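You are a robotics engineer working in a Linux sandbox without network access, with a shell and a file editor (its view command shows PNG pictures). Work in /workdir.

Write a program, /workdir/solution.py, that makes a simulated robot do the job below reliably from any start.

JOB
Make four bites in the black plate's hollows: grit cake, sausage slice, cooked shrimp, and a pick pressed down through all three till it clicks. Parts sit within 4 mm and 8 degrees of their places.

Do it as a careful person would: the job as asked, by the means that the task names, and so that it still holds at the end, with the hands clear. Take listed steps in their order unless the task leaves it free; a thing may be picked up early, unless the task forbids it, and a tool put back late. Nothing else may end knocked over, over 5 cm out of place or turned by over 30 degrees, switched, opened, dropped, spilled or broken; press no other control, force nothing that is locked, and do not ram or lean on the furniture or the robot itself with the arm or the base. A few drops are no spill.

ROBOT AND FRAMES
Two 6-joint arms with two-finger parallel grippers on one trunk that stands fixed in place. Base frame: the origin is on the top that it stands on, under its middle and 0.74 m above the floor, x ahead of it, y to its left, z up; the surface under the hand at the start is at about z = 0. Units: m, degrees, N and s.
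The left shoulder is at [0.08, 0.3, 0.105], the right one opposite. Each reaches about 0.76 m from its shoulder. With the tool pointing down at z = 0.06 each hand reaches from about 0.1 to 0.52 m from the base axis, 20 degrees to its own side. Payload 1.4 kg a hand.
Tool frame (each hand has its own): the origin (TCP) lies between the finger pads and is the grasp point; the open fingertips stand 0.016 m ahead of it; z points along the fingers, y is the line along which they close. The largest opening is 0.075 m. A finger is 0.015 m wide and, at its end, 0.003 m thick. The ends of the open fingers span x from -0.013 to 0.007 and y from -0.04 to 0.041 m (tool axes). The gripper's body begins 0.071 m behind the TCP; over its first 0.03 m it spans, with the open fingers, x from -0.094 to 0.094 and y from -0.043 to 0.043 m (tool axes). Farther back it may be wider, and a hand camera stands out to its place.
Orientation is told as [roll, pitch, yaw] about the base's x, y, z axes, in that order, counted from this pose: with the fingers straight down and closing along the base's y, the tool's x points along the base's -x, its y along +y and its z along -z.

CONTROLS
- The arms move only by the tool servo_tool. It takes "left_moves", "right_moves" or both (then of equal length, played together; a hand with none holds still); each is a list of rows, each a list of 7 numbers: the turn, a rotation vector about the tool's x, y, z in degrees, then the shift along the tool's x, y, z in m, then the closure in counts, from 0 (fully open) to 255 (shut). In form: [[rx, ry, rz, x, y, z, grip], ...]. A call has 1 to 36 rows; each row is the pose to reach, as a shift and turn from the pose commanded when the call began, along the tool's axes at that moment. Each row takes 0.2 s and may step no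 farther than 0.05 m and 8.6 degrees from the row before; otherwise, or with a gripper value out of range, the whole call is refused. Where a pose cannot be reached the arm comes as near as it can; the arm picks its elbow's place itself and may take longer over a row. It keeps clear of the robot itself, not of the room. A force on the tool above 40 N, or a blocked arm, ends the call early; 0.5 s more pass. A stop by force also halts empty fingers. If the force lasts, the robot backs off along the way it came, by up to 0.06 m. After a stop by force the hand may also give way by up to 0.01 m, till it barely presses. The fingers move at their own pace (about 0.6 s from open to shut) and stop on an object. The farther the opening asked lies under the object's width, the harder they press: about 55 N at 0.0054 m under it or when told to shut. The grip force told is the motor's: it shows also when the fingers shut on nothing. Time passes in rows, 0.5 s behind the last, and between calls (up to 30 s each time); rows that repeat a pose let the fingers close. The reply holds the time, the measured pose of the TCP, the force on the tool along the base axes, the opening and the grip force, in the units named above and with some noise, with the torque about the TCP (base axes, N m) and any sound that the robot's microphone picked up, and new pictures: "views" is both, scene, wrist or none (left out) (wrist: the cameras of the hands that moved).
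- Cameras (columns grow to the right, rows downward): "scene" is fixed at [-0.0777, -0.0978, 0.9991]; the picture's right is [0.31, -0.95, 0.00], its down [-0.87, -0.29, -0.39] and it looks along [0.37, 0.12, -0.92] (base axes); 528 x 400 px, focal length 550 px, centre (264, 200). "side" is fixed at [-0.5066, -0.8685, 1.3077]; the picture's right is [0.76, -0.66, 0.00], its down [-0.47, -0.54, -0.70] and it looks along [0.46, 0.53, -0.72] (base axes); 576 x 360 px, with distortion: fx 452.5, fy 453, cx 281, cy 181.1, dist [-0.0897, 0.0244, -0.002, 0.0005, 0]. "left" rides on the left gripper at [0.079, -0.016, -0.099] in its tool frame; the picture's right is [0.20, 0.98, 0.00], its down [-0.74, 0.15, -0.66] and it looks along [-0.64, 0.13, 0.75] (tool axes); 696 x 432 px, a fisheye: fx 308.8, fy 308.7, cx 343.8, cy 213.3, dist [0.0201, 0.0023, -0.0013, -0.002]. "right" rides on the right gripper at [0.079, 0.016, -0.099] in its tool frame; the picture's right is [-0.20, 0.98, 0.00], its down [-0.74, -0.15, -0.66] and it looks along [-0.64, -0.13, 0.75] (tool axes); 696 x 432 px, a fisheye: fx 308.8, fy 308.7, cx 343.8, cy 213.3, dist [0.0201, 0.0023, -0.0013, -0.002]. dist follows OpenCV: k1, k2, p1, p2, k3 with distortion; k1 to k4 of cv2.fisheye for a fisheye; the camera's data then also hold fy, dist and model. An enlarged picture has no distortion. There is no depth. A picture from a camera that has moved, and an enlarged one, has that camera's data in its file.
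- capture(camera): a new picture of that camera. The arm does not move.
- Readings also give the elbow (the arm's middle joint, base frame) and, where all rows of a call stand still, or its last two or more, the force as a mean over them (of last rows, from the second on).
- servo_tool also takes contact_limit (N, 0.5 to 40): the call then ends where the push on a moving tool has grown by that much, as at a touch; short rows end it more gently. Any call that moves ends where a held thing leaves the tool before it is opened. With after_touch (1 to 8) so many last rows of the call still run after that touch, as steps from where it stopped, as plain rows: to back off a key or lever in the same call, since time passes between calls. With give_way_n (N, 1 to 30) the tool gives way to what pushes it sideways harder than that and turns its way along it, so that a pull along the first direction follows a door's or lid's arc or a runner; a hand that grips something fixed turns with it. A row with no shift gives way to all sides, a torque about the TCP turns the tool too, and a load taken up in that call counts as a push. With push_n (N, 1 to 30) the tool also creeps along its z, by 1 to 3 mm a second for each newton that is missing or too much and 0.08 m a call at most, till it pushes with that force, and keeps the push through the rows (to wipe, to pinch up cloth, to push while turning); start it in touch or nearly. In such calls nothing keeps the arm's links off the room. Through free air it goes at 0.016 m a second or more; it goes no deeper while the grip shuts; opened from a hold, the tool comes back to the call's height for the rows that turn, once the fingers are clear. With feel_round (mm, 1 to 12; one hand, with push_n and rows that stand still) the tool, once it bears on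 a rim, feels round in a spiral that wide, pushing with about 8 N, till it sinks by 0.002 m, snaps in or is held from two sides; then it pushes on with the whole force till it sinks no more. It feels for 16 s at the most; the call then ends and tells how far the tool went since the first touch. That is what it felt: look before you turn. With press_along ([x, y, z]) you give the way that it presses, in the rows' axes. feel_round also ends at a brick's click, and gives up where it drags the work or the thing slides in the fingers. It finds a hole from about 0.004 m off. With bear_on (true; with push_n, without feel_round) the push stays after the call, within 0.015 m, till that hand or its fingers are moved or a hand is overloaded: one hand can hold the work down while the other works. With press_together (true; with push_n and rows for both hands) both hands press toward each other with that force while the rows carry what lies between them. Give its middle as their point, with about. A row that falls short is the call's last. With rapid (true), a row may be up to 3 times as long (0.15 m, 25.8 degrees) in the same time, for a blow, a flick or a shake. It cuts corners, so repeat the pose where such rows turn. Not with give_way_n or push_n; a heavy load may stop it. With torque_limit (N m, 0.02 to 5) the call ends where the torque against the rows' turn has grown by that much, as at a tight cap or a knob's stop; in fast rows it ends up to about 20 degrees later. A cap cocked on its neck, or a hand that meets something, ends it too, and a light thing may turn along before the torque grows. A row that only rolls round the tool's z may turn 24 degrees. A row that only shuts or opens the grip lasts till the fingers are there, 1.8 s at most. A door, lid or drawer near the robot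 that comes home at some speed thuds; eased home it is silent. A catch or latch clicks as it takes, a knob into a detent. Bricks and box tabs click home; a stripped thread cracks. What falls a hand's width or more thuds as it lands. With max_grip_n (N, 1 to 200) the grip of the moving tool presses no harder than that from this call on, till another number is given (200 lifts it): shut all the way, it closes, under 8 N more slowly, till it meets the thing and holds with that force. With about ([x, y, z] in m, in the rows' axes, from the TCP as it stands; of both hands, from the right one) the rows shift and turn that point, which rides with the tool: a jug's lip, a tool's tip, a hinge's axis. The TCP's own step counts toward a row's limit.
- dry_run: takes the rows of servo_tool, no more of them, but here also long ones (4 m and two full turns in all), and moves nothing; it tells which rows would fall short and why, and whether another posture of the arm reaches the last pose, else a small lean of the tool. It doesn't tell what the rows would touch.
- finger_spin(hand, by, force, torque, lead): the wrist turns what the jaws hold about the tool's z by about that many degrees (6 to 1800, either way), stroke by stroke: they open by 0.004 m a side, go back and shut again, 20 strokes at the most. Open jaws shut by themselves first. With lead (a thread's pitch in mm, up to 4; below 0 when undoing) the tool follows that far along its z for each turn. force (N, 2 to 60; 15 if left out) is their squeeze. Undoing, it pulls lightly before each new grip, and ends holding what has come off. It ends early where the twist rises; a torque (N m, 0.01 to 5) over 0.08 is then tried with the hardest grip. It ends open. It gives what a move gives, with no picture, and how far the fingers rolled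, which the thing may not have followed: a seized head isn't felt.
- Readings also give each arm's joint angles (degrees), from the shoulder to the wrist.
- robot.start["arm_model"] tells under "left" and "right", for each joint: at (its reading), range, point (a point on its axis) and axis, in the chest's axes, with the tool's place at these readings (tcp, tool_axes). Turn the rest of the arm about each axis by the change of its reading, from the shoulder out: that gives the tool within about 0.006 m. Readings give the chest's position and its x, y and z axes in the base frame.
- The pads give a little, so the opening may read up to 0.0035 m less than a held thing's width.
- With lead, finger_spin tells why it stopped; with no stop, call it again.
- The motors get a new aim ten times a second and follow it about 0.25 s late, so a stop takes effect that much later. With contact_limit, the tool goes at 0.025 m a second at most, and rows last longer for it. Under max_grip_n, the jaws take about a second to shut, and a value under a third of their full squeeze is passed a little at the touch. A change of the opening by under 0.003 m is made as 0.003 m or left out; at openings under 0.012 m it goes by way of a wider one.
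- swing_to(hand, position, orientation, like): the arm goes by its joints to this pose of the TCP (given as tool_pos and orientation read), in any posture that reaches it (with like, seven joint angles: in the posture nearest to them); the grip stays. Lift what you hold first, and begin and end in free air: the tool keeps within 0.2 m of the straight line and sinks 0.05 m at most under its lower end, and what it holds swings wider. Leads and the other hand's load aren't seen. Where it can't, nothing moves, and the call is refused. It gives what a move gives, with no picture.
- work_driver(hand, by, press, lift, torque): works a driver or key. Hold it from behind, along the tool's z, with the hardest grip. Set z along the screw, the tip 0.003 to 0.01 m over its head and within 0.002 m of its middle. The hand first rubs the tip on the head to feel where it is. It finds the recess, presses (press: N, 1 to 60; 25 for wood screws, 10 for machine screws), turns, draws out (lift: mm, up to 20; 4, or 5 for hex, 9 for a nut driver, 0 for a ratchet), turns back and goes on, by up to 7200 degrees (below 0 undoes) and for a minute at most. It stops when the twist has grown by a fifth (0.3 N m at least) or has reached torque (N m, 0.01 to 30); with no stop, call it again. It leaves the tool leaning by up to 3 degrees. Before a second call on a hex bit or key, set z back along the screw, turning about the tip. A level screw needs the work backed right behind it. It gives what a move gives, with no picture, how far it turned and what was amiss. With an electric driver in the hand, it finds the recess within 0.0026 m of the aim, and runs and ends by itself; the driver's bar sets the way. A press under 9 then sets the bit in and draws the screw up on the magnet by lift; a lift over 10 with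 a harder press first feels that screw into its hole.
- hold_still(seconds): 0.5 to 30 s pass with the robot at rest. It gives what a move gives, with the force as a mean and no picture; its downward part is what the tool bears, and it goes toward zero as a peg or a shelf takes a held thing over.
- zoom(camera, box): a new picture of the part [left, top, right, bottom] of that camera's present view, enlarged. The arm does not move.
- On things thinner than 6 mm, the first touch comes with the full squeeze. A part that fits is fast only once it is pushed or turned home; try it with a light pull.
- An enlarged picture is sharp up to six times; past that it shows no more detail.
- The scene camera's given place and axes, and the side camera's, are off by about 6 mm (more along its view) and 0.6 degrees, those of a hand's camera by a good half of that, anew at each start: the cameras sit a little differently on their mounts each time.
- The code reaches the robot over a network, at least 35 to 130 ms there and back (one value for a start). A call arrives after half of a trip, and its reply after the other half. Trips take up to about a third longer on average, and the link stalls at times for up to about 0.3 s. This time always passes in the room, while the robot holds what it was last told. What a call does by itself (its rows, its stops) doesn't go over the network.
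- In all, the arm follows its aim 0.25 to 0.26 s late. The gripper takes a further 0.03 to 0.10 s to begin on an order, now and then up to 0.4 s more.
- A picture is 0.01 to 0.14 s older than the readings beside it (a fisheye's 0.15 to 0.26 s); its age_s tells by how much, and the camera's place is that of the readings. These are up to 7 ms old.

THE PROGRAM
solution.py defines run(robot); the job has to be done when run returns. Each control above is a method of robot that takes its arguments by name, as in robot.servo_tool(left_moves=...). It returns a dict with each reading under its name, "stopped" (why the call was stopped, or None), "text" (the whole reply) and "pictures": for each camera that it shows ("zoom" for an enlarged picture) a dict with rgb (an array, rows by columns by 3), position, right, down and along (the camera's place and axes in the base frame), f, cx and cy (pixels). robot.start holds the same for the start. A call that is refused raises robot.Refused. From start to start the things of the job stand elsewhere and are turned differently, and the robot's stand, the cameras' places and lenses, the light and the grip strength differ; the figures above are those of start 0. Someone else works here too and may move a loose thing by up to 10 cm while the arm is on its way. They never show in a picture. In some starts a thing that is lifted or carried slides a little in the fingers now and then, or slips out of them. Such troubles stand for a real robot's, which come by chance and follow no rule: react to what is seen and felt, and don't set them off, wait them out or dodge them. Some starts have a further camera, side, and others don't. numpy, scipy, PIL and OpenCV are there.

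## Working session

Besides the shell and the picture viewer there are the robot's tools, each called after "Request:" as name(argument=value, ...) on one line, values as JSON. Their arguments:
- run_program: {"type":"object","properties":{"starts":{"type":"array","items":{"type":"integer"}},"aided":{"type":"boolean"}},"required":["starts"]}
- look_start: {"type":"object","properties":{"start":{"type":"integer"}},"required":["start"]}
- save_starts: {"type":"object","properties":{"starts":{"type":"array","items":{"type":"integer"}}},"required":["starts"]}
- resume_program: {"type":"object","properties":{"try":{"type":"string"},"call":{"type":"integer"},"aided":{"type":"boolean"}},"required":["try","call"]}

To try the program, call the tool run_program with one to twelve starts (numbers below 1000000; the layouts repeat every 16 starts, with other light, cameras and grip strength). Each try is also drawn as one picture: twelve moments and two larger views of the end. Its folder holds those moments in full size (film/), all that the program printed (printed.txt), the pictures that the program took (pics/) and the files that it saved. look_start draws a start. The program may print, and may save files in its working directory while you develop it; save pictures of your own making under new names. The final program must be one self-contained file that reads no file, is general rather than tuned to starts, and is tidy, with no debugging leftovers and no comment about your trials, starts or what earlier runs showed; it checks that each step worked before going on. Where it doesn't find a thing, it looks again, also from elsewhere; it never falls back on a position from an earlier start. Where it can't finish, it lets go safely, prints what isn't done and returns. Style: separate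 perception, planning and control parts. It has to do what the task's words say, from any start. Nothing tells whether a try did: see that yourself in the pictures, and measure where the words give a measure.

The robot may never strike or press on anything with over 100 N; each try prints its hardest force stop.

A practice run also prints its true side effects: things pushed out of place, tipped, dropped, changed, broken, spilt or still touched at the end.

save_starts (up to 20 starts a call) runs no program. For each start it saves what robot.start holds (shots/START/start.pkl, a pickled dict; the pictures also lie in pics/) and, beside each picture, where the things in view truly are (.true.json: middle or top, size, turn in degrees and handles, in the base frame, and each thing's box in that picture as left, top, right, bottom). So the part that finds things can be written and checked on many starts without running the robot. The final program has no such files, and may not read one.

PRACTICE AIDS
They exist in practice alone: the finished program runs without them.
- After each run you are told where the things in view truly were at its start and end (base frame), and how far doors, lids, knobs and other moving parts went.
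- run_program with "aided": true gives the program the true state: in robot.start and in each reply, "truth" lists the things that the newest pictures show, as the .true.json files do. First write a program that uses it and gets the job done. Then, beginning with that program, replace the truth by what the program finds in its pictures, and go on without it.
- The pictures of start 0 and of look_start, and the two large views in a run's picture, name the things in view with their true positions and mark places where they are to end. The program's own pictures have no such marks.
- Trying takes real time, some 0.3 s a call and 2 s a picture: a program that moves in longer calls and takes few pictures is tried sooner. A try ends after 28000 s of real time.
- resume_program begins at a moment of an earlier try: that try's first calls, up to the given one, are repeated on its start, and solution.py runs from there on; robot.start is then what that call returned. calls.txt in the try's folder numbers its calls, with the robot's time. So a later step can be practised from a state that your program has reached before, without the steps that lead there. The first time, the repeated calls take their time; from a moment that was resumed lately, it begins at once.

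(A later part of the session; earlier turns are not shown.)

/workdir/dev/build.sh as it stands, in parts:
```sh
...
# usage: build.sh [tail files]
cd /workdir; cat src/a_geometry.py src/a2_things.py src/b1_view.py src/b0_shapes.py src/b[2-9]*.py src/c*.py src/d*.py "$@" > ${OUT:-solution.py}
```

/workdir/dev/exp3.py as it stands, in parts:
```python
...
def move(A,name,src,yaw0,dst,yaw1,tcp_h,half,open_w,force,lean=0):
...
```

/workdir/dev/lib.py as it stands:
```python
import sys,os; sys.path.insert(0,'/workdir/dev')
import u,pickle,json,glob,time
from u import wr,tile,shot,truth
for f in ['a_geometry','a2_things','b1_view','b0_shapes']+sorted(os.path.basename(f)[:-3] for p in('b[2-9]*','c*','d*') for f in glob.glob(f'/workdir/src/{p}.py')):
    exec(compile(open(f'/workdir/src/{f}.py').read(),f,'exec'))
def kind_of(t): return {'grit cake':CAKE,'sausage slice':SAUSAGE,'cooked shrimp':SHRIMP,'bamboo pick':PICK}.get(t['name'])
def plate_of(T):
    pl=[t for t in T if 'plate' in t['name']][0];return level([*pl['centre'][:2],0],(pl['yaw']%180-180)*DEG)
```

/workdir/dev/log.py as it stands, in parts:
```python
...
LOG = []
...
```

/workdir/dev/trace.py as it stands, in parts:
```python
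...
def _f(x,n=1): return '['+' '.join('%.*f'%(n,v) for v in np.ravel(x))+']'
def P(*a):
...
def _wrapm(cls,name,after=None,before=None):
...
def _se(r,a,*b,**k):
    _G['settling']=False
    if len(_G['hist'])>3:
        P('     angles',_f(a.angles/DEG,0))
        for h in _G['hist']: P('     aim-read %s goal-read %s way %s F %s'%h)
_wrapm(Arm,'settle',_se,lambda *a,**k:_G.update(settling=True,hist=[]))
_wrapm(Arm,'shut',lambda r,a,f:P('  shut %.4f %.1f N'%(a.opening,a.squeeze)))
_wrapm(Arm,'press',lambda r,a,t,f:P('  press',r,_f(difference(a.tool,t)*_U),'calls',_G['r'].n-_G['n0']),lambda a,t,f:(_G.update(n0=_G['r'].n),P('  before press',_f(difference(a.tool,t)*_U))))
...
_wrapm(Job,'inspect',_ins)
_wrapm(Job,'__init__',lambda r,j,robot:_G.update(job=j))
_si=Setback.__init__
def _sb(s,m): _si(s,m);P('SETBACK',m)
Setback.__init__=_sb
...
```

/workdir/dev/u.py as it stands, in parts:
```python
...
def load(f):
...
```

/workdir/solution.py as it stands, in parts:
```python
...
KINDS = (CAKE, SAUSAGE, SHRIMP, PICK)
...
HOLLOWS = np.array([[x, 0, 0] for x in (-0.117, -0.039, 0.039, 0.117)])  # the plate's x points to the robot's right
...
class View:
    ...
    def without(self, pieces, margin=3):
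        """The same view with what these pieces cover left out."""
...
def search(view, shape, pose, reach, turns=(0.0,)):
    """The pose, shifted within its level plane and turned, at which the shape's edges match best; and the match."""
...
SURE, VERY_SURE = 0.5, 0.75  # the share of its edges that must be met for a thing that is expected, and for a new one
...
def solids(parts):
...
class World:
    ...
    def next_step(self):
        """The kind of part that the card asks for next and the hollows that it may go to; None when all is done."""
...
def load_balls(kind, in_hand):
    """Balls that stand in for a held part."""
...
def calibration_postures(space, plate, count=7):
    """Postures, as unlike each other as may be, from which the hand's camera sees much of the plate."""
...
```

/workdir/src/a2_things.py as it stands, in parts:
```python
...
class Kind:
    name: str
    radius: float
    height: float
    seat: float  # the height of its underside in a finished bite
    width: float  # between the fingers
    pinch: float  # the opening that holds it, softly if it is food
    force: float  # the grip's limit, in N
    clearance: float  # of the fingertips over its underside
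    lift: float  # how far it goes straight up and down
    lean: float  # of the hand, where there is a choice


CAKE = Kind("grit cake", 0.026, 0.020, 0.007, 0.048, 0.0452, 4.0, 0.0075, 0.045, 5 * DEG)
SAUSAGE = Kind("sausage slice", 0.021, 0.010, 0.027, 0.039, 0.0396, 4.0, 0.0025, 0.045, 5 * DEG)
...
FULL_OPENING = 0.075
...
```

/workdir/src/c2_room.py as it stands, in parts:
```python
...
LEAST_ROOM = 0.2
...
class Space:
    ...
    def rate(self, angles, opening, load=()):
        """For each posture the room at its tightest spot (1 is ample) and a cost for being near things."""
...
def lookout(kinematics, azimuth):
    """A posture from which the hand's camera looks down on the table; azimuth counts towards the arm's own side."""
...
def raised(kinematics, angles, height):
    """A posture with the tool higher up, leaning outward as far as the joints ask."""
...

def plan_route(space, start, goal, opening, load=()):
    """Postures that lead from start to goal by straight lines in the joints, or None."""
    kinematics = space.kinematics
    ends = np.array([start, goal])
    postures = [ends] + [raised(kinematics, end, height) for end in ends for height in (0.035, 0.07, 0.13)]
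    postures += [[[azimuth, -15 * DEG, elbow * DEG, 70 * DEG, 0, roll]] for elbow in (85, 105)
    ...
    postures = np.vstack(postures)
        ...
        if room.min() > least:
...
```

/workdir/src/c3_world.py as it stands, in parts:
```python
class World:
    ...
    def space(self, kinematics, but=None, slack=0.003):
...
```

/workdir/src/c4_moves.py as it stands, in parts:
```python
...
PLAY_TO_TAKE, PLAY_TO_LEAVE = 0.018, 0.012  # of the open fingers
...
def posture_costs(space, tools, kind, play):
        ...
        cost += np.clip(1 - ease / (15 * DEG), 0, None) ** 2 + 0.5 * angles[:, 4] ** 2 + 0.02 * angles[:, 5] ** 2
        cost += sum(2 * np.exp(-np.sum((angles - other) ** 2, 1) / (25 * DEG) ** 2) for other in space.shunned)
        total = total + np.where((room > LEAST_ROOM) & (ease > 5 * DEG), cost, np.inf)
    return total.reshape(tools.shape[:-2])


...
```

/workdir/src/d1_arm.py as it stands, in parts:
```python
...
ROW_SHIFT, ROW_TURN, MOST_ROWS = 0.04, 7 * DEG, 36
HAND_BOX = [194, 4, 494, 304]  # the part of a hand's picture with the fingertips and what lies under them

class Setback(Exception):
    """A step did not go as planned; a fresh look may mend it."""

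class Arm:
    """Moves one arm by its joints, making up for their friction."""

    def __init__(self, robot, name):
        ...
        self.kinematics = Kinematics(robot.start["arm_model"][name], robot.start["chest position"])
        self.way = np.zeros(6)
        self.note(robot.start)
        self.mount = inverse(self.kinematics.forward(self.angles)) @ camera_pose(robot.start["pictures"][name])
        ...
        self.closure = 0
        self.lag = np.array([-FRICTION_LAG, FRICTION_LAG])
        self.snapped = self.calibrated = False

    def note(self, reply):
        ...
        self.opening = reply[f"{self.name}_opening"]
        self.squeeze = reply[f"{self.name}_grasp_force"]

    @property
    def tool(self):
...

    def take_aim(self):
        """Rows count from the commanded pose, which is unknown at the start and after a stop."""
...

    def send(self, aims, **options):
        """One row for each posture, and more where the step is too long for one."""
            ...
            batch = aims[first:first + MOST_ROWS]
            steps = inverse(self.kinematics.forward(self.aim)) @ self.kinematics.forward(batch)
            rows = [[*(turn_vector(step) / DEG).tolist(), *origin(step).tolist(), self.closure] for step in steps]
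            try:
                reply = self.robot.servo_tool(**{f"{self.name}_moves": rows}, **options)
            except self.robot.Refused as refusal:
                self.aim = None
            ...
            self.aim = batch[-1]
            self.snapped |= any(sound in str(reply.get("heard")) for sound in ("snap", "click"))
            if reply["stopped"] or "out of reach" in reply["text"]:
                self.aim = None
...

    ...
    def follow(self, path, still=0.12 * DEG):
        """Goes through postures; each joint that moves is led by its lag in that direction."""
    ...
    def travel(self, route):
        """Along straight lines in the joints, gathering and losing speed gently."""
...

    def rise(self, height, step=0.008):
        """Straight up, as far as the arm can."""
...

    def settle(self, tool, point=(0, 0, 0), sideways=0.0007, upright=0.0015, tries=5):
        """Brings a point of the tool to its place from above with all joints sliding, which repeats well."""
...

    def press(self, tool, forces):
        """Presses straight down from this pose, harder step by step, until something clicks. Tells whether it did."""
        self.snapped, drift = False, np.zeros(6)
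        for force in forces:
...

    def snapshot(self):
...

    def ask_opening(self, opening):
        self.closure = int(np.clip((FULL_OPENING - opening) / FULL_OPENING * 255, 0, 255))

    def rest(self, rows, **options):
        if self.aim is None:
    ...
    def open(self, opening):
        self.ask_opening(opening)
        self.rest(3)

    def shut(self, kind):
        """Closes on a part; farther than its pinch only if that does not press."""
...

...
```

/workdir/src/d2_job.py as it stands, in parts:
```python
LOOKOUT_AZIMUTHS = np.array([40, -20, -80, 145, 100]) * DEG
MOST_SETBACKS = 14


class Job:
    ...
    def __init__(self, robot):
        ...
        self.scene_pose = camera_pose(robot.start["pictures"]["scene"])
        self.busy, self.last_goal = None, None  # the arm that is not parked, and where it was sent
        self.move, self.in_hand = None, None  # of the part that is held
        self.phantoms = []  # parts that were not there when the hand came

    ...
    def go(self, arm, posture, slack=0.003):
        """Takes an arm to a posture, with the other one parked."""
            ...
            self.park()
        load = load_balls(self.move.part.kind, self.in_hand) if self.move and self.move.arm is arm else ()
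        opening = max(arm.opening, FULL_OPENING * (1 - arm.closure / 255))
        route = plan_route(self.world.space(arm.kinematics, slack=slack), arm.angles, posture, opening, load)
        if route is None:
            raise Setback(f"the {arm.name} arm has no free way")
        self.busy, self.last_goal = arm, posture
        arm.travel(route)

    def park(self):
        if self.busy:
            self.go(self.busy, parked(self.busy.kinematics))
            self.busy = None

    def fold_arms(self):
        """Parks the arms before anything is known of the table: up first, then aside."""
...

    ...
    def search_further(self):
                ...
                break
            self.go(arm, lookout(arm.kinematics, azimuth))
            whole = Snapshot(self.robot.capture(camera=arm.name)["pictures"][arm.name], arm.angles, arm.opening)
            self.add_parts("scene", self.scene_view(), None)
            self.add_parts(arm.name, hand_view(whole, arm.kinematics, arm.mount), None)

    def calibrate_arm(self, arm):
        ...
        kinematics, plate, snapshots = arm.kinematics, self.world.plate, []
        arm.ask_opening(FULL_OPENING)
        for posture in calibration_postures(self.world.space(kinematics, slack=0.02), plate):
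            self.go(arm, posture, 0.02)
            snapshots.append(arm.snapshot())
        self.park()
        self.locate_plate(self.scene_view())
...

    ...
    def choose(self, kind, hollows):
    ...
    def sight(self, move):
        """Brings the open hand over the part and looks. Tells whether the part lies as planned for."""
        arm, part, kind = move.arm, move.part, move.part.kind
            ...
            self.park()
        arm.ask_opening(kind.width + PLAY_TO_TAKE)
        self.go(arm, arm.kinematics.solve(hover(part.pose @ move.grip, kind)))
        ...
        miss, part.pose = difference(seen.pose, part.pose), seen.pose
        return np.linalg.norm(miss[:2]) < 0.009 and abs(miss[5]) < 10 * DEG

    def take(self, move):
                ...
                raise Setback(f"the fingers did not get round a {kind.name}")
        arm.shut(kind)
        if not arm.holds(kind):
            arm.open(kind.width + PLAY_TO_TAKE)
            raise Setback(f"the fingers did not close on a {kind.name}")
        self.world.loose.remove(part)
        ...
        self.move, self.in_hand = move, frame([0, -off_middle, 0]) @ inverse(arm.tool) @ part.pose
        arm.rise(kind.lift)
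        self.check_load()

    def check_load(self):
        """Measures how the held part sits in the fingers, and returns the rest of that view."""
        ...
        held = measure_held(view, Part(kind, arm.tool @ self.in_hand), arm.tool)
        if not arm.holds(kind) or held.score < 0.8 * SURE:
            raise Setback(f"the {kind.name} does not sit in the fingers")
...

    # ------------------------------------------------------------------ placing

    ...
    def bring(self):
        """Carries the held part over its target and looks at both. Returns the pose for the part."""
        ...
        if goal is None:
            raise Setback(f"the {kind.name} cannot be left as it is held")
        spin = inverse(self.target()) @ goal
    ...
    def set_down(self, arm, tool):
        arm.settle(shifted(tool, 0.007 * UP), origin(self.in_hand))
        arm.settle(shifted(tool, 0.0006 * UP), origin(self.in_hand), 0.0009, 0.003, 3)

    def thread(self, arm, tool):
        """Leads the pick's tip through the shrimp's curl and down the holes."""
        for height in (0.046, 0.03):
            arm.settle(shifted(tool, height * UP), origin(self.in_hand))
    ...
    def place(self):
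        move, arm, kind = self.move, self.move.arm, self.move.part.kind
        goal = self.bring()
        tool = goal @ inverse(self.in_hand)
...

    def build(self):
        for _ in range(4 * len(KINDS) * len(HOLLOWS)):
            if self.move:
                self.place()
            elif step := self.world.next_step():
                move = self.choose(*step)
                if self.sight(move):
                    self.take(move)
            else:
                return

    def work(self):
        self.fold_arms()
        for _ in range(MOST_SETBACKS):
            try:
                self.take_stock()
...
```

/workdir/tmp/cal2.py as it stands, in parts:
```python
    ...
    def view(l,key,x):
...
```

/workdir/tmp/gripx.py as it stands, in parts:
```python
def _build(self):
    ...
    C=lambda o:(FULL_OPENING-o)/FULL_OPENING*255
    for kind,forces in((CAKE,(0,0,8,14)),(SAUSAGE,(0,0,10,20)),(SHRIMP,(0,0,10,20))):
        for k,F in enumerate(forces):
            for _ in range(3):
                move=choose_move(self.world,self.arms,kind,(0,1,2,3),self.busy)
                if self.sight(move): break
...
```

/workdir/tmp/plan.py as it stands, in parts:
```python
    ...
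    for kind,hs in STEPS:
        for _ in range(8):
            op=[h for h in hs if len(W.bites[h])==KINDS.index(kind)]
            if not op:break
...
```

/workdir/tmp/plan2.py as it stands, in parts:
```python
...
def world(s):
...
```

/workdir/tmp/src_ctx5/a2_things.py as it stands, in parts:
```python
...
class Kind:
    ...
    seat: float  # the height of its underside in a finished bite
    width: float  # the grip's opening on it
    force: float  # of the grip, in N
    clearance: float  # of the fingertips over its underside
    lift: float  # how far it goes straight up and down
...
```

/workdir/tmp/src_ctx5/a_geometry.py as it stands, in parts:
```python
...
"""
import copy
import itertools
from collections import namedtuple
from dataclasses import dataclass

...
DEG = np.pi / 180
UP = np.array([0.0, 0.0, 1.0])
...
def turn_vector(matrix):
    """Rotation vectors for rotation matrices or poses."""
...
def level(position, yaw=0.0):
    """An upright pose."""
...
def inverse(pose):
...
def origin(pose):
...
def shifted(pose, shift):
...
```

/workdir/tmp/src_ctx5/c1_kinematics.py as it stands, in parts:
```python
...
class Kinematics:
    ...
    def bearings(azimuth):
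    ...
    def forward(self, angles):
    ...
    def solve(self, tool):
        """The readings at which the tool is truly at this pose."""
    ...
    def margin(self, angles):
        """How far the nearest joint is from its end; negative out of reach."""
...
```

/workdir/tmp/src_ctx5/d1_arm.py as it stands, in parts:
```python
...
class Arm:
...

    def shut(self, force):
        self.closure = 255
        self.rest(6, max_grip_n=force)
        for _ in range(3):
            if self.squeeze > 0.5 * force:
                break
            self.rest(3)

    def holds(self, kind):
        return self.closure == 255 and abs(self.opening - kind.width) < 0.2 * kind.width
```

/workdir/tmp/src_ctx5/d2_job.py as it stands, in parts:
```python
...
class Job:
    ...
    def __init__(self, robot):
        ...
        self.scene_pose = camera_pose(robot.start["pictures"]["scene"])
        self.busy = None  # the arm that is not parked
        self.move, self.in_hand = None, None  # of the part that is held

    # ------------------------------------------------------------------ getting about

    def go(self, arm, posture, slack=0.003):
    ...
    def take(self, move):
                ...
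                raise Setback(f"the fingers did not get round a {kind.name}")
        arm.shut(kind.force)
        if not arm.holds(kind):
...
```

```bash
cd /workdir && head -22 runs/024_start0/printed.txt | cut -c1-200; grep -vE "aim-read" runs/024_start0/trace.txt | tail -22 | cut -c1-150; grep -n "shut 0\|calls" runs/024_start0/trace.txt | wc -l
```

```text
Setback: the plate was not seen often enough in one place.
grit cake [0.26 0.27 0.  ] test 0 0
  shut 1.5 ['47.9/4.1', '47.5/2.1', '47.5/2.3', '47.5/2.2', '47.5/2.3']
  shut 2 ['47.9/6.1', '47.2/2.6', '47.2/2.0', '47.2/3.0', '47.2/2.3']
  shut 2 ['47.9/7.9', '46.9/3.0', '46.9/3.4', '46.9/3.5', '46.9/2.6']
  shut 2.5 ['48.2/10.9', '46.5/3.1', '46.5/2.9', '46.5/3.5', '46.5/2.9']
  shut 2.5 ['47.5/4.6', '47.2/2.8', '47.2/2.3', '47.2/2.8', '47.2/2.0']
  shut 3 ['47.2/4.1', '46.9/2.7', '46.9/2.9', '46.9/2.3', '46.9/2.7']
grit cake [ 0.12  0.07 -0.  ] test 1 0
  !! 165 231.5 servo_tool [] stopped in row 5 (left hand): the held thing left the tool; the commanded pose is now the measured one
  step 200 ['44.2/4.7!', '44.2/3.9', '44.2/4.4', '44.2/4.0']
  !! 171 237.5 servo_tool [] stopped in row 5 (left hand): the held thing left the tool; the commanded pose is now the measured one
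  step 200 ['43.6/4.8!', '46.5/7.3', '45.5/2.9', '45.5/3.1']
  !! 178 245.4 servo_tool [] stopped in row 1 (left hand): the held thing left the tool; the commanded pose is now the measured one
  !! 181 248.2 servo_tool [] stopped in row 1 (left hand): the held thing left the tool; the commanded pose is now the measured one
  step 7 ['45.2/11.3', '45.5/0.1!', '45.5/3.0', '45.5/2.1!']
  !! 184 252.3 servo_tool [] stopped in row 5 (left hand): the held thing left the tool; the commanded pose is now the measured one
  step 7 ['42.6/4.2!', '45.5/3.0', '45.5/1.5', '45.5/2.0']
grit cake [ 0.01  0.15 -0.  ] test 2 8
   ['45.9/13.0', '40.6/9.8', '40.9/10.2', '40.9/10.0']
  !! 203 279.6 servo_tool ["left hand out of reach, approached as far as the arm can: row 3 (row 3: the arm would meet the robot's body; short by 0.008 m and 2.0 degrees)"] None
Setback: the left arm stopped: out of reach.
302 392   settle [-0.7 -0.7 0.2 -0.3 0.2 0.0] calls 1
311 406   measure grit [0.220 0.387 0.000] d [0.2 -0.2 0.2 -0.0] sup 0.93 cand 0.93 vs true [1.0 -2.6 0.1] tilt 0
312 409   settle [0.9 0.3 0.1 -0.1 0.0 -0.1] calls 1
313 411   settle [0.4 0.6 -0.1 -0.1 -0.2 0.1] calls 1
322 422   measure saus [0.387 0.429 -0.001] d [1.0 -1.1 -0.4 -0.0] sup 0.91 cand 0.91 vs true [-0.3 -1.2 -0.5] tilt 0
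323 424   settle [-0.4 -0.7 -0.6 0.0 -0.0 -0.1] calls 1
324 426   settle [0.2 -0.4 -0.3 -0.3 0.0 -0.1] calls 1
364 471   measure saus [0.169 -0.105 -0.001] d [0.7 0.3 -1.1 0.0] sup 0.92 cand 0.91 vs true [-0.2 0.3 -0.6] tilt 0
366 476   settle [0.9 0.9 0.3 0.4 -0.1 0.1] calls 2
367 478   settle [-0.3 0.6 -0.3 0.4 -0.0 -0.0] calls 1
391 504   measure saus [0.106 0.172 -0.000] d [0.8 0.3 -0.3 -0.0] sup 0.83 cand 0.89 vs true [1.1 -0.1 -0.4] tilt 0
392 507   settle [0.7 0.1 0.4 -0.2 -0.4 -0.0] calls 1
393 509   settle [1.1 -0.4 0.6 -0.2 -0.6 0.0] calls 1
403 526   measure saus [0.163 -0.298 -0.001] d [-2.2 0.1 -0.6 0.0] sup 0.80 cand 0.89 vs true [0.7 -1.0 -0.7] tilt 0
408 537   settle [3.2 -2.8 -1.4 -0.5 -1.0 0.1] calls 5
408 537      angles [-24 -8 130 78 8 -24]
413 548   settle [5.3 -4.6 -2.2 -1.4 -1.6 -0.0] calls 5
413 548      angles [-24 -7 130 77 8 -24]
419 556 SETBACK the right arm stopped: out of reach
421 557 SETBACK the right arm stopped: out of reach
423 559 SETBACK the right arm stopped: out of reach
425 561 SETBACK the right arm stopped: out of reach
22
```

```bash
cd /workdir && cat tmp/dry.py | tail -40; python - <<'E'
import pickle,glob
L=pickle.load(open(glob.glob('/workdir/runs/021_start0/*.pkl')[0],'rb'))
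print(len(L));
for l in L[:2]: print(str(l)[-900:])
E
```

```text
import sys,re; sys.path.insert(0,"/workdir/dev")
from lib import *
class R: start=shot(15)
a=Arm(R,'left');K=a.kinematics;sp=Space(K,robot_prisms([K.base],K.base))
for lean,spin,z,rs,P,t in pickle.load(open('runs/019_start15/log.pkl','rb')):
    m=re.search(r'\(row (\d+): ([^;]*); short by ([\d.]+)',t)
    if not m: print(lean,spin,z,t[:60]);continue
    i=int(m[1])-1;Q=K.inverse(P);Qr=Q-K.sag(Q);room=sp.rate(Qr,0.057)[0];mine=rs[np.argmax(room<0.0)]
    ce,ra,wa,_=sp.balls(Qr[i][None],0.057,());d=(prism_distance(sp.prisms,ce)-ra)[0];b=d.argmin()
    print(lean,spin,z,'stops at %.3f'%rs[i],m[2][14:],m[3],'| mine %.3f room there %.2f'%(mine,room[i]),b,(ce[0,b]-K.base).round(3),(Q[i]/DEG).round()[1:4])
520
  -0.23837194],
       [ 1.93622464,  0.36755544,  1.56832167,  1.61670601,  0.10609703,
        -0.23837194],
       [ 1.98531202,  0.36755544,  1.56832167,  1.61670601,  0.10609703,
        -0.23837194],
       [ 2.03439941,  0.36755544,  1.56832167,  1.61670601,  0.10609703,
        -0.23837194],
       [ 2.08348679,  0.36755544,  1.56832167,  1.61670601,  0.10609703,
        -0.23837194],
       [ 2.13257418,  0.36755544,  1.56832167,  1.61670601,  0.10609703,
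        -0.23837194],
       [ 2.18166156,  0.36755544,  1.56832167,  1.61670601,  0.10609703,
        -0.23837194]]), 200, "right hand would fall short: row 20, 21, 22, 23, 24, 25, 26, 27, 28, 29, 30, 31, 32, 33, 34, 35 (row 20: the arm would meet the robot's body; short by 0.005 m and 1.0 degrees; no clear posture reaches the last pose from here; it does with the tool turned by [5.0, -13.0, 6.0] degrees about the base axes)")
  3.73058008e-02],
       [ 1.98531202e+00,  8.22675889e-02,  1.24461707e+00,
         1.25331534e+00,  2.34743391e-02,  3.73058008e-02],
       [ 2.03439941e+00,  8.22675889e-02,  1.24461707e+00,
         1.25331534e+00,  2.34743391e-02,  3.73058008e-02],
       [ 2.08348679e+00,  8.22675889e-02,  1.24461707e+00,
         1.25331534e+00,  2.34743391e-02,  3.73058008e-02],
       [ 2.13257418e+00,  8.22675889e-02,  1.24461707e+00,
         1.25331534e+00,  2.34743391e-02,  3.73058008e-02],
       [ 2.18166156e+00,  8.22675889e-02,  1.24461707e+00,
         1.25331534e+00,  2.34743391e-02,  3.73058008e-02]]), 30, "right hand would fall short: row 27, 28, 29, 30, 31, 32, 33, 34, 35 (row 27: the arm would meet the robot's body; short by 0.011 m and 2.0 degrees; no clear posture reaches the last pose from here; it does with the tool turned by [8.0, -10.0, -8.0] degrees about the base axes)")
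```

```bash
cd /workdir && cat > dev/ed.py <<'E'
def sub(f,a,b,n=1):
    s=open(f).read(); assert a in s,(f,a); open(f,'w').write(s.replace(a,b,n))
def between(f,a,b,new):
    s=open(f).read();i=s.index(a);j=s.index(b,i) if b else len(s);open(f,'w').write(s[:i]+new+s[j:])
E
python - <<'E'
import sys; sys.path.insert(0,'dev')
from ed import *
f='src/a2_things.py'
between(f,'    width: float','    clearance','''    width: float  # the grip's opening on it
    force: float  # of the grip, in N
''')
between(f,'CAKE = Kind','KINDS =','''CAKE = Kind("grit cake", 0.026, 0.020, 0.007, 0.048, 3.0, 0.0075, 0.045, 5 * DEG)
SAUSAGE = Kind("sausage slice", 0.021, 0.010, 0.027, 0.039, 2.5, 0.0025, 0.045, 5 * DEG)
SHRIMP = Kind("shrimp", 0.022, 0.015, 0.037, 0.039, 3.0, 0.002, 0.045, 5 * DEG)
PICK = Kind("pick", 0.007, 0.078, 0.011, 0.013, 40.0, 0.059, 0.056, 15 * DEG)
''')
f='src/d1_arm.py'
between(f,'    def shut',None,'''    def shut(self, force):
        """Closes the fingers until they stand still."""
        self.closure = SHUT
        self.rest(6, max_grip_n=force)
        for _ in range(3):
            before = self.opening
            self.rest(1)
            if before - self.opening < 0.001:
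                break

    def holds(self, kind):
        return self.closure == SHUT and abs(self.opening - kind.width) < 0.2 * kind.width
''')
sub(f,'HAND_BOX =','SHUT = 255\nHAND_BOX =')
sub(f,'/ FULL_OPENING * 255, 0, 255))','/ FULL_OPENING * SHUT, 0, SHUT))')
sub(f,'''        self.squeeze = reply[f"{self.name}_grasp_force"]
''','''        self.squeeze = reply[f"{self.name}_grasp_force"]
        self.snapped |= any(sound in str(reply.get("heard")) for sound in ("snap", "click"))
''')
sub(f,'''            self.snapped |= any(sound in str(reply.get("heard")) for sound in ("snap", "click"))
            if reply''','''            if reply''')
sub(f,'''        self.way = np.zeros(6)
''','''        self.way = np.zeros(6)  # that each joint last moved
        self.snapped = self.calibrated = False
''')
sub(f,'''FRICTION_LAG])
        self.snapped = self.calibrated = False
''','''FRICTION_LAG])
''')
sub(f,'''            steps = inverse(self.kinematics.forward(self.aim)) @ self.kinematics.forward(batch)
            rows = [[*(turn_vector(step) / DEG).tolist(), *origin(step).tolist(), self.closure] for step in steps]
            try:
                reply = self.robot.servo_tool(**{f"{self.name}_moves": rows}, **options)
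''','''            try:
                reply = self.robot.servo_tool(**self.rows(batch), **options)
''')
sub(f,'''    def send(self''','''    def rows(self, aims):
        steps = inverse(self.kinematics.forward(self.aim)) @ self.kinematics.forward(aims)
        return {f"{self.name}_moves": [[*(turn_vector(step) / DEG).tolist(), *origin(step).tolist(), self.closure] for step in steps]}

    def clear_of_body(self, tools):
        """Whether the robot lets the arm go to these poses and a little beyond them."""
        out, across = self.kinematics.bearings(self.angles[0])
        aims = self.kinematics.solve(np.array([shifted(tool, 0.009 * way) for tool in tools for way in (-out, across, -across)]))
        aims = aims[self.kinematics.margin(aims) > 0]
        return len(aims) > 0 and "body" not in self.robot.dry_run(**self.rows(aims))["text"]

    def send(self''')
between(f,'    def rise','    def settle','''    def rise(self, height, slope=0.0):
        """Up as far as the arm can, and away from the shoulder by slope."""
        way = UP + slope * self.kinematics.bearings(self.angles[0])[0]
        path = self.kinematics.solve(shifted(self.tool, np.outer(np.linspace(0, height, 2 + int(height / 0.008))[1:], way)))
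        self.follow(path[np.logical_and.accumulate(self.kinematics.margin(path) > 2 * DEG)])

    def withdraw(self):
        """Up out of the work; outward as well where the way straight up is barred."""
        for slope in (0, 0.4, 1.0):
            with contextlib.suppress(Setback):
                return self.rise(max(0.14 - origin(self.tool)[2], 0.01), slope)

''')
sub(f,'upright=0.0015, tries=5)','upright=0.0015, tries=7)')
sub(f,'        self.snapped, drift = False, np.zeros(6)','        drift = np.zeros(6)')
sub('src/a_geometry.py','import copy\n','import contextlib\nimport copy\n')
sub('src/c4_moves.py','''        cost += sum(2 * np.exp(-np.sum((angles - other) ** 2, 1) / (25 * DEG) ** 2) for other in space.shunned)
''','''        for other in space.shunned:
            cost += 3 / (1 + np.sum((angles - other) ** 2, 1) / (15 * DEG) ** 2)
''')
f='src/d2_job.py'
sub(f,'arm.shut(kind)','arm.shut(kind.force)')
sub(f,'arm.closure / 255','arm.closure / SHUT')
sub(f,'''        return np.linalg.norm(miss[:2]) < 0.009 and abs(miss[5]) < 10 * DEG
''','''        if np.linalg.norm(miss[:2]) > 0.009 or abs(miss[5]) > 10 * DEG:
            return False
        tool = part.pose @ move.grip
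        if not arm.clear_of_body([shifted(tool, kind.lift * UP), tool]):
            self.shun()
            return False
        return True
''')
sub(f,'Tells whether the part lies as planned for.','Tells whether the part can be taken as planned.')
sub(f,'''    def fold_arms''','''    def shun(self):
        if self.busy:
            self.world.shunned[self.busy.kinematics].append(self.last_goal)

    def fold_arms''')
sub(f,'''                if self.busy:
                    self.world.shunned[self.busy.kinematics].append(self.last_goal)
        self.park()''','''                self.shun()
        self.park()''')
sub(f,'''            arm.open(kind.width + PLAY_TO_TAKE)
            raise''','''            raise''')
sub(f,'''        if self.busy:
            self.busy.rise(max(0.14 - origin(self.busy.tool)[2], 0.01))
''','''        if self.busy:
            if not self.move and self.busy.closure == SHUT:
                self.busy.open(self.busy.opening + PLAY_TO_LEAVE)
            self.busy.withdraw()
''')
sub(f,'''        for height in (0.046, 0.03):''','''        arm.snapped = False
        for height in (0.046, 0.03):''')
sub(f,'0.0009, 0.003, 3)','0.0009, 0.003, 5)')
f='dev/trace.py'
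sub(f,"_wrapm(Arm,'shut'","""_wrapm(Arm,'clear_of_body',lambda r,*a:r or P('  NOT CLEAR OF BODY'))
_wrapm(Arm,'snapshot',lambda r,a:a.calibrated or LOG.append(dict(tag='cal',n=_G['r'].n,arm=a.name,angles=r.angles,opening=r.opening,mount=a.mount,plate=_G['job'].world.plate)))
_wrapm(Arm,'shut'""")
sub(f,"len(_G['hist'])>3","len(_G['hist'])>6")
sub(f,"lambda r,j,robot:_G.update(job=j))","lambda r,j,robot:(_G.update(job=j),LOG.append(dict(tag='start',n=0,start={k:v for k,v in robot.start.items() if k!='pictures'}))))")
s=open('tmp/gripx.py').read()
s=s.replace("((CAKE,(0,0,8,14)),(SAUSAGE,(0,0,10,20)),(SHRIMP,(0,0,10,20)))","((CAKE,(14,22,32,200)),(SAUSAGE,(20,30,40,200)),(SHRIMP,(10,20,30,200)))").replace("for _ in range(3):\n                move","for _ in range(8):\n                move")
open('tmp/gripx.py','w').write(s)
E
dev/build.sh dev/log.py dev/trace.py tmp/gripx.py
```

```text
(no output)
```

Request:
run_program(starts=[0], aided=true)

```text
start 0: the program ran to its end; ended at 659 s after 439 calls; force stops 0; side effects: bite cake0 broken; bite cake2 broken; bite cake3 broken; picture: runs/025_start0/film.png
truly, at the start (base frame, m): long stoneware plate middle [0.274, 0.011, 0.006], turned -92.0 degrees; grit cake middle [0.212, 0.391, 0.01], turned 170.0 degrees; sausage slice middle [0.097, 0.176, 0.005], turned -150.0 degrees; cooked shrimp middle [0.407, 0.193, 0.011], turned -83.0 degrees; grit cake middle [0.114, 0.072, 0.01], turned 99.0 degrees; sausage slice middle [0.378, 0.432, 0.005], turned -38.0 degrees; cooked shrimp middle [0.404, 0.115, 0.011], turned 7.0 degrees; grit cake middle [0.249, 0.272, 0.01], turned -54.0 degrees; sausage slice middle [0.161, -0.103, 0.005], turned -109.0 degrees; cooked shrimp middle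 [0.399, 0.039, 0.011], turned 122.0 degrees; grit cake middle [-0.003, 0.154, 0.01], turned -169.0 degrees; sausage slice middle [0.157, -0.295, 0.005], turned -13.0 degrees; cooked shrimp middle [0.393, -0.04, 0.011], turned -163.0 degrees; bamboo pick middle [0.245, -0.213, 0.044], turned -123.0 degrees; bamboo pick middle [0.283, -0.238, 0.044], turned -123.0 degrees; bamboo pick middle [0.322, -0.263, 0.044], turned -123.0 degrees
truly, at the end (base frame, m): long stoneware plate middle [0.274, 0.011, 0.006], turned -92.0 degrees; grit cake middle [0.212, 0.391, 0.01], turned 171.0 degrees; sausage slice middle [0.097, 0.176, 0.005], turned -150.0 degrees; cooked shrimp middle [0.407, 0.193, 0.011], turned -83.0 degrees; grit cake middle [0.115, 0.069, 0.01], turned 100.0 degrees; sausage slice middle [0.378, 0.432, 0.005], turned -38.0 degrees; cooked shrimp middle [0.404, 0.115, 0.011], turned 7.0 degrees; grit cake middle [0.314, 0.249, 0.01], turned -54.0 degrees; sausage slice middle [0.161, -0.103, 0.005], turned -109.0 degrees; cooked shrimp middle [0.399, 0.039, 0.011], turned 122.0 degrees; grit cake middle [-0.003, 0.154, 0.01], turned -170.0 degrees; sausage slice middle [0.157, -0.295, 0.005], turned -13.0 degrees; cooked shrimp middle [0.393, -0.04, 0.011], turned -163.0 degrees; bamboo pick middle [0.245, -0.213, 0.044], turned -123.0 degrees; bamboo pick middle [0.283, -0.238, 0.044], turned -123.0 degrees; bamboo pick middle [0.322, -0.263, 0.044], turned -123.0 degrees
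Setback: a grit cake is no longer where it was seen.
grit cake [ 0.12  0.07 -0.  ] test 0 14
   ['45.5/5.2', '41.6/9.2', '41.3/8.8', '41.3/8.5']
grit cake [0.32 0.25 0.  ] test 1 22
   ['44.6/8.6', '39.3/15.2', '35.6/17.7', '33.3/18.8']
grit cake [ 0.22  0.39 -0.  ] test 2 32
   ['38.9/18.2', '33.0/17.2', '28.1/26.9', '24.4/27.6']
  !! 150 231.1 servo_tool ["left hand out of reach, approached as far as the arm can: row 3 (row 3: the arm would meet the robot's body; short by 0.004 m and 6.0 degrees)"] None
Setback: the left arm stopped: out of reach.
grit cake [ 0.12  0.07 -0.  ] test 0 14
   ['45.5/4.7', '41.6/8.9', '40.3/11.0', '40.3/10.7']
  !! 245 371.3 servo_tool ["left hand out of reach, approached as far as the arm can: row 7 (row 7: the arm would meet the robot's body; short by 0.0 m and 7.0 degrees)"] None
Setback: the left arm stopped: out of reach.
grit cake [ 0.12  0.07 -0.  ] test 0 14
   ['45.2/9.3', '41.6/9.5', '41.6/8.7', '41.6/9.3']
  !! 335 507.1 servo_tool ["left hand out of reach, approached as far as the arm can: row 33 (row 33: the arm would meet the robot's body; short by 0.012 m and 3.0 degrees)"] None
Setback: the left arm stopped: out of reach.
grit cake [ 0.12  0.07 -0.  ] test 0 14
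   ['41.6/8.6', '41.6/8.8', '41.6/8.4', '41.6/9.0']
grit cake [ 0.01  0.15 -0.  ] test 1 22
   ['39.6/13.3', '36.0/16.2', '34.0/20.3', '32.3/17.5']
Traceback (most recent call last):
  File "solution.py", line 1675, in run
    try: _run(r)
         ~~~~^^^
  File "solution.py", line 1582, in run
    job.work()
    ~~~~~~~~^^
  File "solution.py", line 1567, in work
    self.build()
    ~~~~~~~~~~^^
  File "solution.py", line 1691, in _build
    if self.sight(move): break
       ~~~~~~~~~~^^^^^^
  File "solution.py", line 1409, in sight
    arm, part, kind = move.arm, move.part, move.part.kind
                      ^^^^^^^^
AttributeError: 'NoneType' object has no attribute 'arm'
calls 438 clock 658.9 real 562 cpu 145
```

```bash
cd /workdir && python - <<'E'
import sys; sys.path.insert(0,'dev')
from ed import *
f='src/c2_room.py'
between(f,'def plan_route',None,'''def plan_route(space, start, goal, opening, load, barred_leg):
    """Postures that lead from start to goal by straight lines in the joints, or None.

    barred_leg tells the first leg of a route that the robot itself would not allow, if any.
    """
    kinematics = space.kinematics
    ends = np.array([start, goal])
    postures = [ends] + [raised(kinematics, end, height) for end in ends for height in (0.035, 0.07, 0.13)]
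    postures += [[[azimuth, -15 * DEG, elbow * DEG, 70 * DEG, 0, roll]] for elbow in (85, 105)
                 for azimuth, roll in (*ends[:, [0, 5]], ends[:, [0, 5]].mean(0))]
    postures = np.vstack(postures)
    least = min(LEAST_ROOM, space.rate(ends, opening, load)[0].clip(-0.9).min() - 0.05)
    costs = np.zeros((len(postures),) * 2)
    for first, second in itertools.combinations(range(len(postures)), 2):
        span = np.linalg.norm((postures[second] - postures[first]) * [1, 1, 1, 0.6, 0.5, 0.4])
        line = np.linspace(postures[first], postures[second], 4 + int(span / 0.06))[1:-1]
        room, cost = space.rate(line, opening, load)
        if room.min() > least:
            costs[first, second] = 0.1 + span + cost.max() + cost.mean()
        if second == 1 and room.min() > 1 and cost.max() == 0 and barred_leg(ends) is None:
            return ends
    for _ in range(20):
        _, before = dijkstra(costs, directed=False, indices=1, return_predecessors=True)
        if before[0] < 0:
            break
        route = [0]
        while route[-1] != 1:
            route.append(before[route[-1]])
        leg = barred_leg(postures[route])
        if leg is None:
            return postures[route]
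        costs[tuple(sorted(route[leg:leg + 2]))] = 0
    return None
''')
f='src/d1_arm.py'
sub(f,'''class Arm:''','''class NoWay(Setback):
    """A move was turned down before it began; another choice may do."""


class Arm:''')
between(f,'    def clear_of_body','    def send','''    def first_barred(self, postures):
        """The index of the first of these postures that the robot would not let the arm reach, if any."""
        if self.aim is None:
            self.take_aim()
        try:
            short = re.search(r"fall short: row (\\d+)", self.robot.dry_run(**self.rows(postures))["text"])
        except self.robot.Refused:
            return 0
        return int(short[1]) - 1 if short else None

    def barred_leg(self, route):
        each = MOST_ROWS // (len(route) - 1)
        index = self.first_barred(np.vstack([np.linspace(*leg, each + 1)[1:] for leg in zip(route, route[1:])]))
        return None if index is None else index // each

    def may_go(self, tools):
        """Whether the robot lets the arm go to these poses, and a little nearer to its body."""
        out, across = self.kinematics.bearings(self.angles[0])
        postures = self.kinematics.solve(np.array([shifted(tool, 0.008 * way) for tool in tools for way in (-out, across, -across)]))
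        postures = postures[self.kinematics.margin(postures) > 2 * DEG]
        return len(postures) > 0 and self.first_barred(postures) is None

''')
sub('src/a_geometry.py','import itertools\n','import itertools\nimport re\n')
sub(f,'''    def ask_opening(self, opening):
        self.closure = int(np.clip((FULL_OPENING - opening) / FULL_OPENING * SHUT, 0, SHUT))

''','')
sub(f,'''        self.ask_opening(opening)
        self.rest(3)
''','''        closure = int(np.clip((FULL_OPENING - opening) / FULL_OPENING * SHUT, 0, SHUT))
        if closure != self.closure:
            self.closure = closure
            self.rest(3)
''')
f='src/d2_job.py'
between(f,'        self.busy, self.last_goal = None','        self.phantoms','''        self.busy = None  # the arm that is not parked
        self.last_goal = None  # an arm and the posture that it was sent to
        self.move, self.in_hand = None, None  # of the part that is held
        self.came_from, self.attempts = None, 0
''')
between(f,'        load = load_balls','    def park','''        load = load_balls(self.move.part.kind, self.in_hand) if self.move and self.move.arm is arm else ()
        self.last_goal = arm, posture
        route = plan_route(self.world.space(arm.kinematics, slack=slack), arm.angles, posture, arm.opening, load, arm.barred_leg)
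        if route is None:
            raise NoWay(f"the {arm.name} arm has no free way")
        self.busy = arm
        arm.travel(route)

''')
between(f,'    def shun','    def fold_arms','''    def shun(self):
        if self.last_goal:
            arm, posture = self.last_goal
            self.world.shunned[arm.kinematics].append(posture)

''')
sub(f,'''        arm.ask_opening(FULL_OPENING)
        for posture in calibration_postures(self.world.space(kinematics, slack=0.02), plate):
            self.go(arm, posture, 0.02)
            snapshots.append(arm.snapshot())
''','''        arm.open(FULL_OPENING)
        for posture in calibration_postures(self.world.space(kinematics, slack=0.02), plate):
            with contextlib.suppress(NoWay):
                self.go(arm, posture, 0.02)
                snapshots.append(arm.snapshot())
''')
sub(f,'''            self.go(arm, lookout(arm.kinematics, azimuth))
''','''            try:
                self.go(arm, lookout(arm.kinematics, azimuth))
            except NoWay:
                continue
''')
sub(f,'arm.ask_opening(kind.width + PLAY_TO_TAKE)','arm.open(kind.width + PLAY_TO_TAKE)')
between(f,'        if np.linalg.norm(miss[:2]) > 0.009','    def take','''        return np.linalg.norm(miss[:2]) < 0.009 and abs(miss[5]) < 10 * DEG

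''')
sub(f,'Tells whether the part can be taken as planned.','Tells whether the part lies as planned for.')
sub(f,'''        tool = part.pose @ move.grip
        for height''','''        tool = part.pose @ move.grip
        if not arm.may_go([shifted(tool, kind.lift * UP), tool]):
            raise NoWay(f"the {arm.name} arm would meet the robot's body")
        for height''')
sub(f,'''        arm.rise(kind.lift)
        self.check_load()
''','''        self.came_from, self.attempts, tool = part.pose, 0, arm.tool
        arm.rise(kind.lift)
        self.check_load()
        if kind is PICK:
            self.came_from = level([*origin(tool @ self.in_hand)[:2], origin(part.pose)[2]])
''')
between(f,'        if not arm.holds(kind) or held.score','    # ------------------------------------------------------------------ placing','''        if not arm.holds(kind) and arm.opening < 0.8 * kind.width:
            raise Setback(f"the {kind.name} has left the fingers")
        if arm.holds(kind) and held.score > 0.8 * SURE:
            self.in_hand = inverse(arm.tool) @ held.pose
        elif self.move.spot is not self.came_from:
            self.turn_back()
            raise NoWay(f"the {kind.name} sits askew in the fingers")
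        return view.without(solids([held]), 5)

    def turn_back(self):
        """The held part is to go back to where it came from."""
        self.move = self.move._replace(hollow=None, spot=self.came_from)

''')
sub(f,'raise Setback(f"the {kind.name} cannot be left as it is held")','raise NoWay(f"the {kind.name} cannot be left as it is held")')
sub(f,'''        move, arm, kind = self.move, self.move.arm, self.move.part.kind
        goal = self.bring()''','''        self.attempts += 1
        if self.attempts > MOST_ATTEMPTS:
            self.turn_back()
        move, arm, kind = self.move, self.move.arm, self.move.part.kind
        goal = self.bring()''')
sub(f,'MOST_SETBACKS = 14\n','MOST_SETBACKS = 14\nMOST_ATTEMPTS = 4  # to place a part before it is put back and taken anew\n')
between(f,'    def build','    def work','''    def build(self):
        for _ in range(5 * len(KINDS) * len(HOLLOWS)):
            try:
                if self.move:
                    self.place()
                elif step := self.world.next_step():
                    move = self.choose(*step)
                    if self.sight(move):
                        self.take(move)
                else:
                    return
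            except NoWay:
                self.shun()

''')
f='dev/trace.py'
sub(f,"_wrapm(Arm,'clear_of_body',lambda r,*a:r or P('  NOT CLEAR OF BODY'))","_wrapm(Arm,'first_barred',lambda r,a,q:r is None or P('  BARRED',a.name,r,'of',len(q),_f(q[r]/DEG,0),'%.3f'%a.opening))")
sub(f,"P('SETBACK',m)","P(type(s).__name__.upper(),m)")
E
dev/build.sh dev/log.py dev/trace.py && python -c "import ast;ast.parse(open('solution.py').read())"
```

```text
(no output)
```

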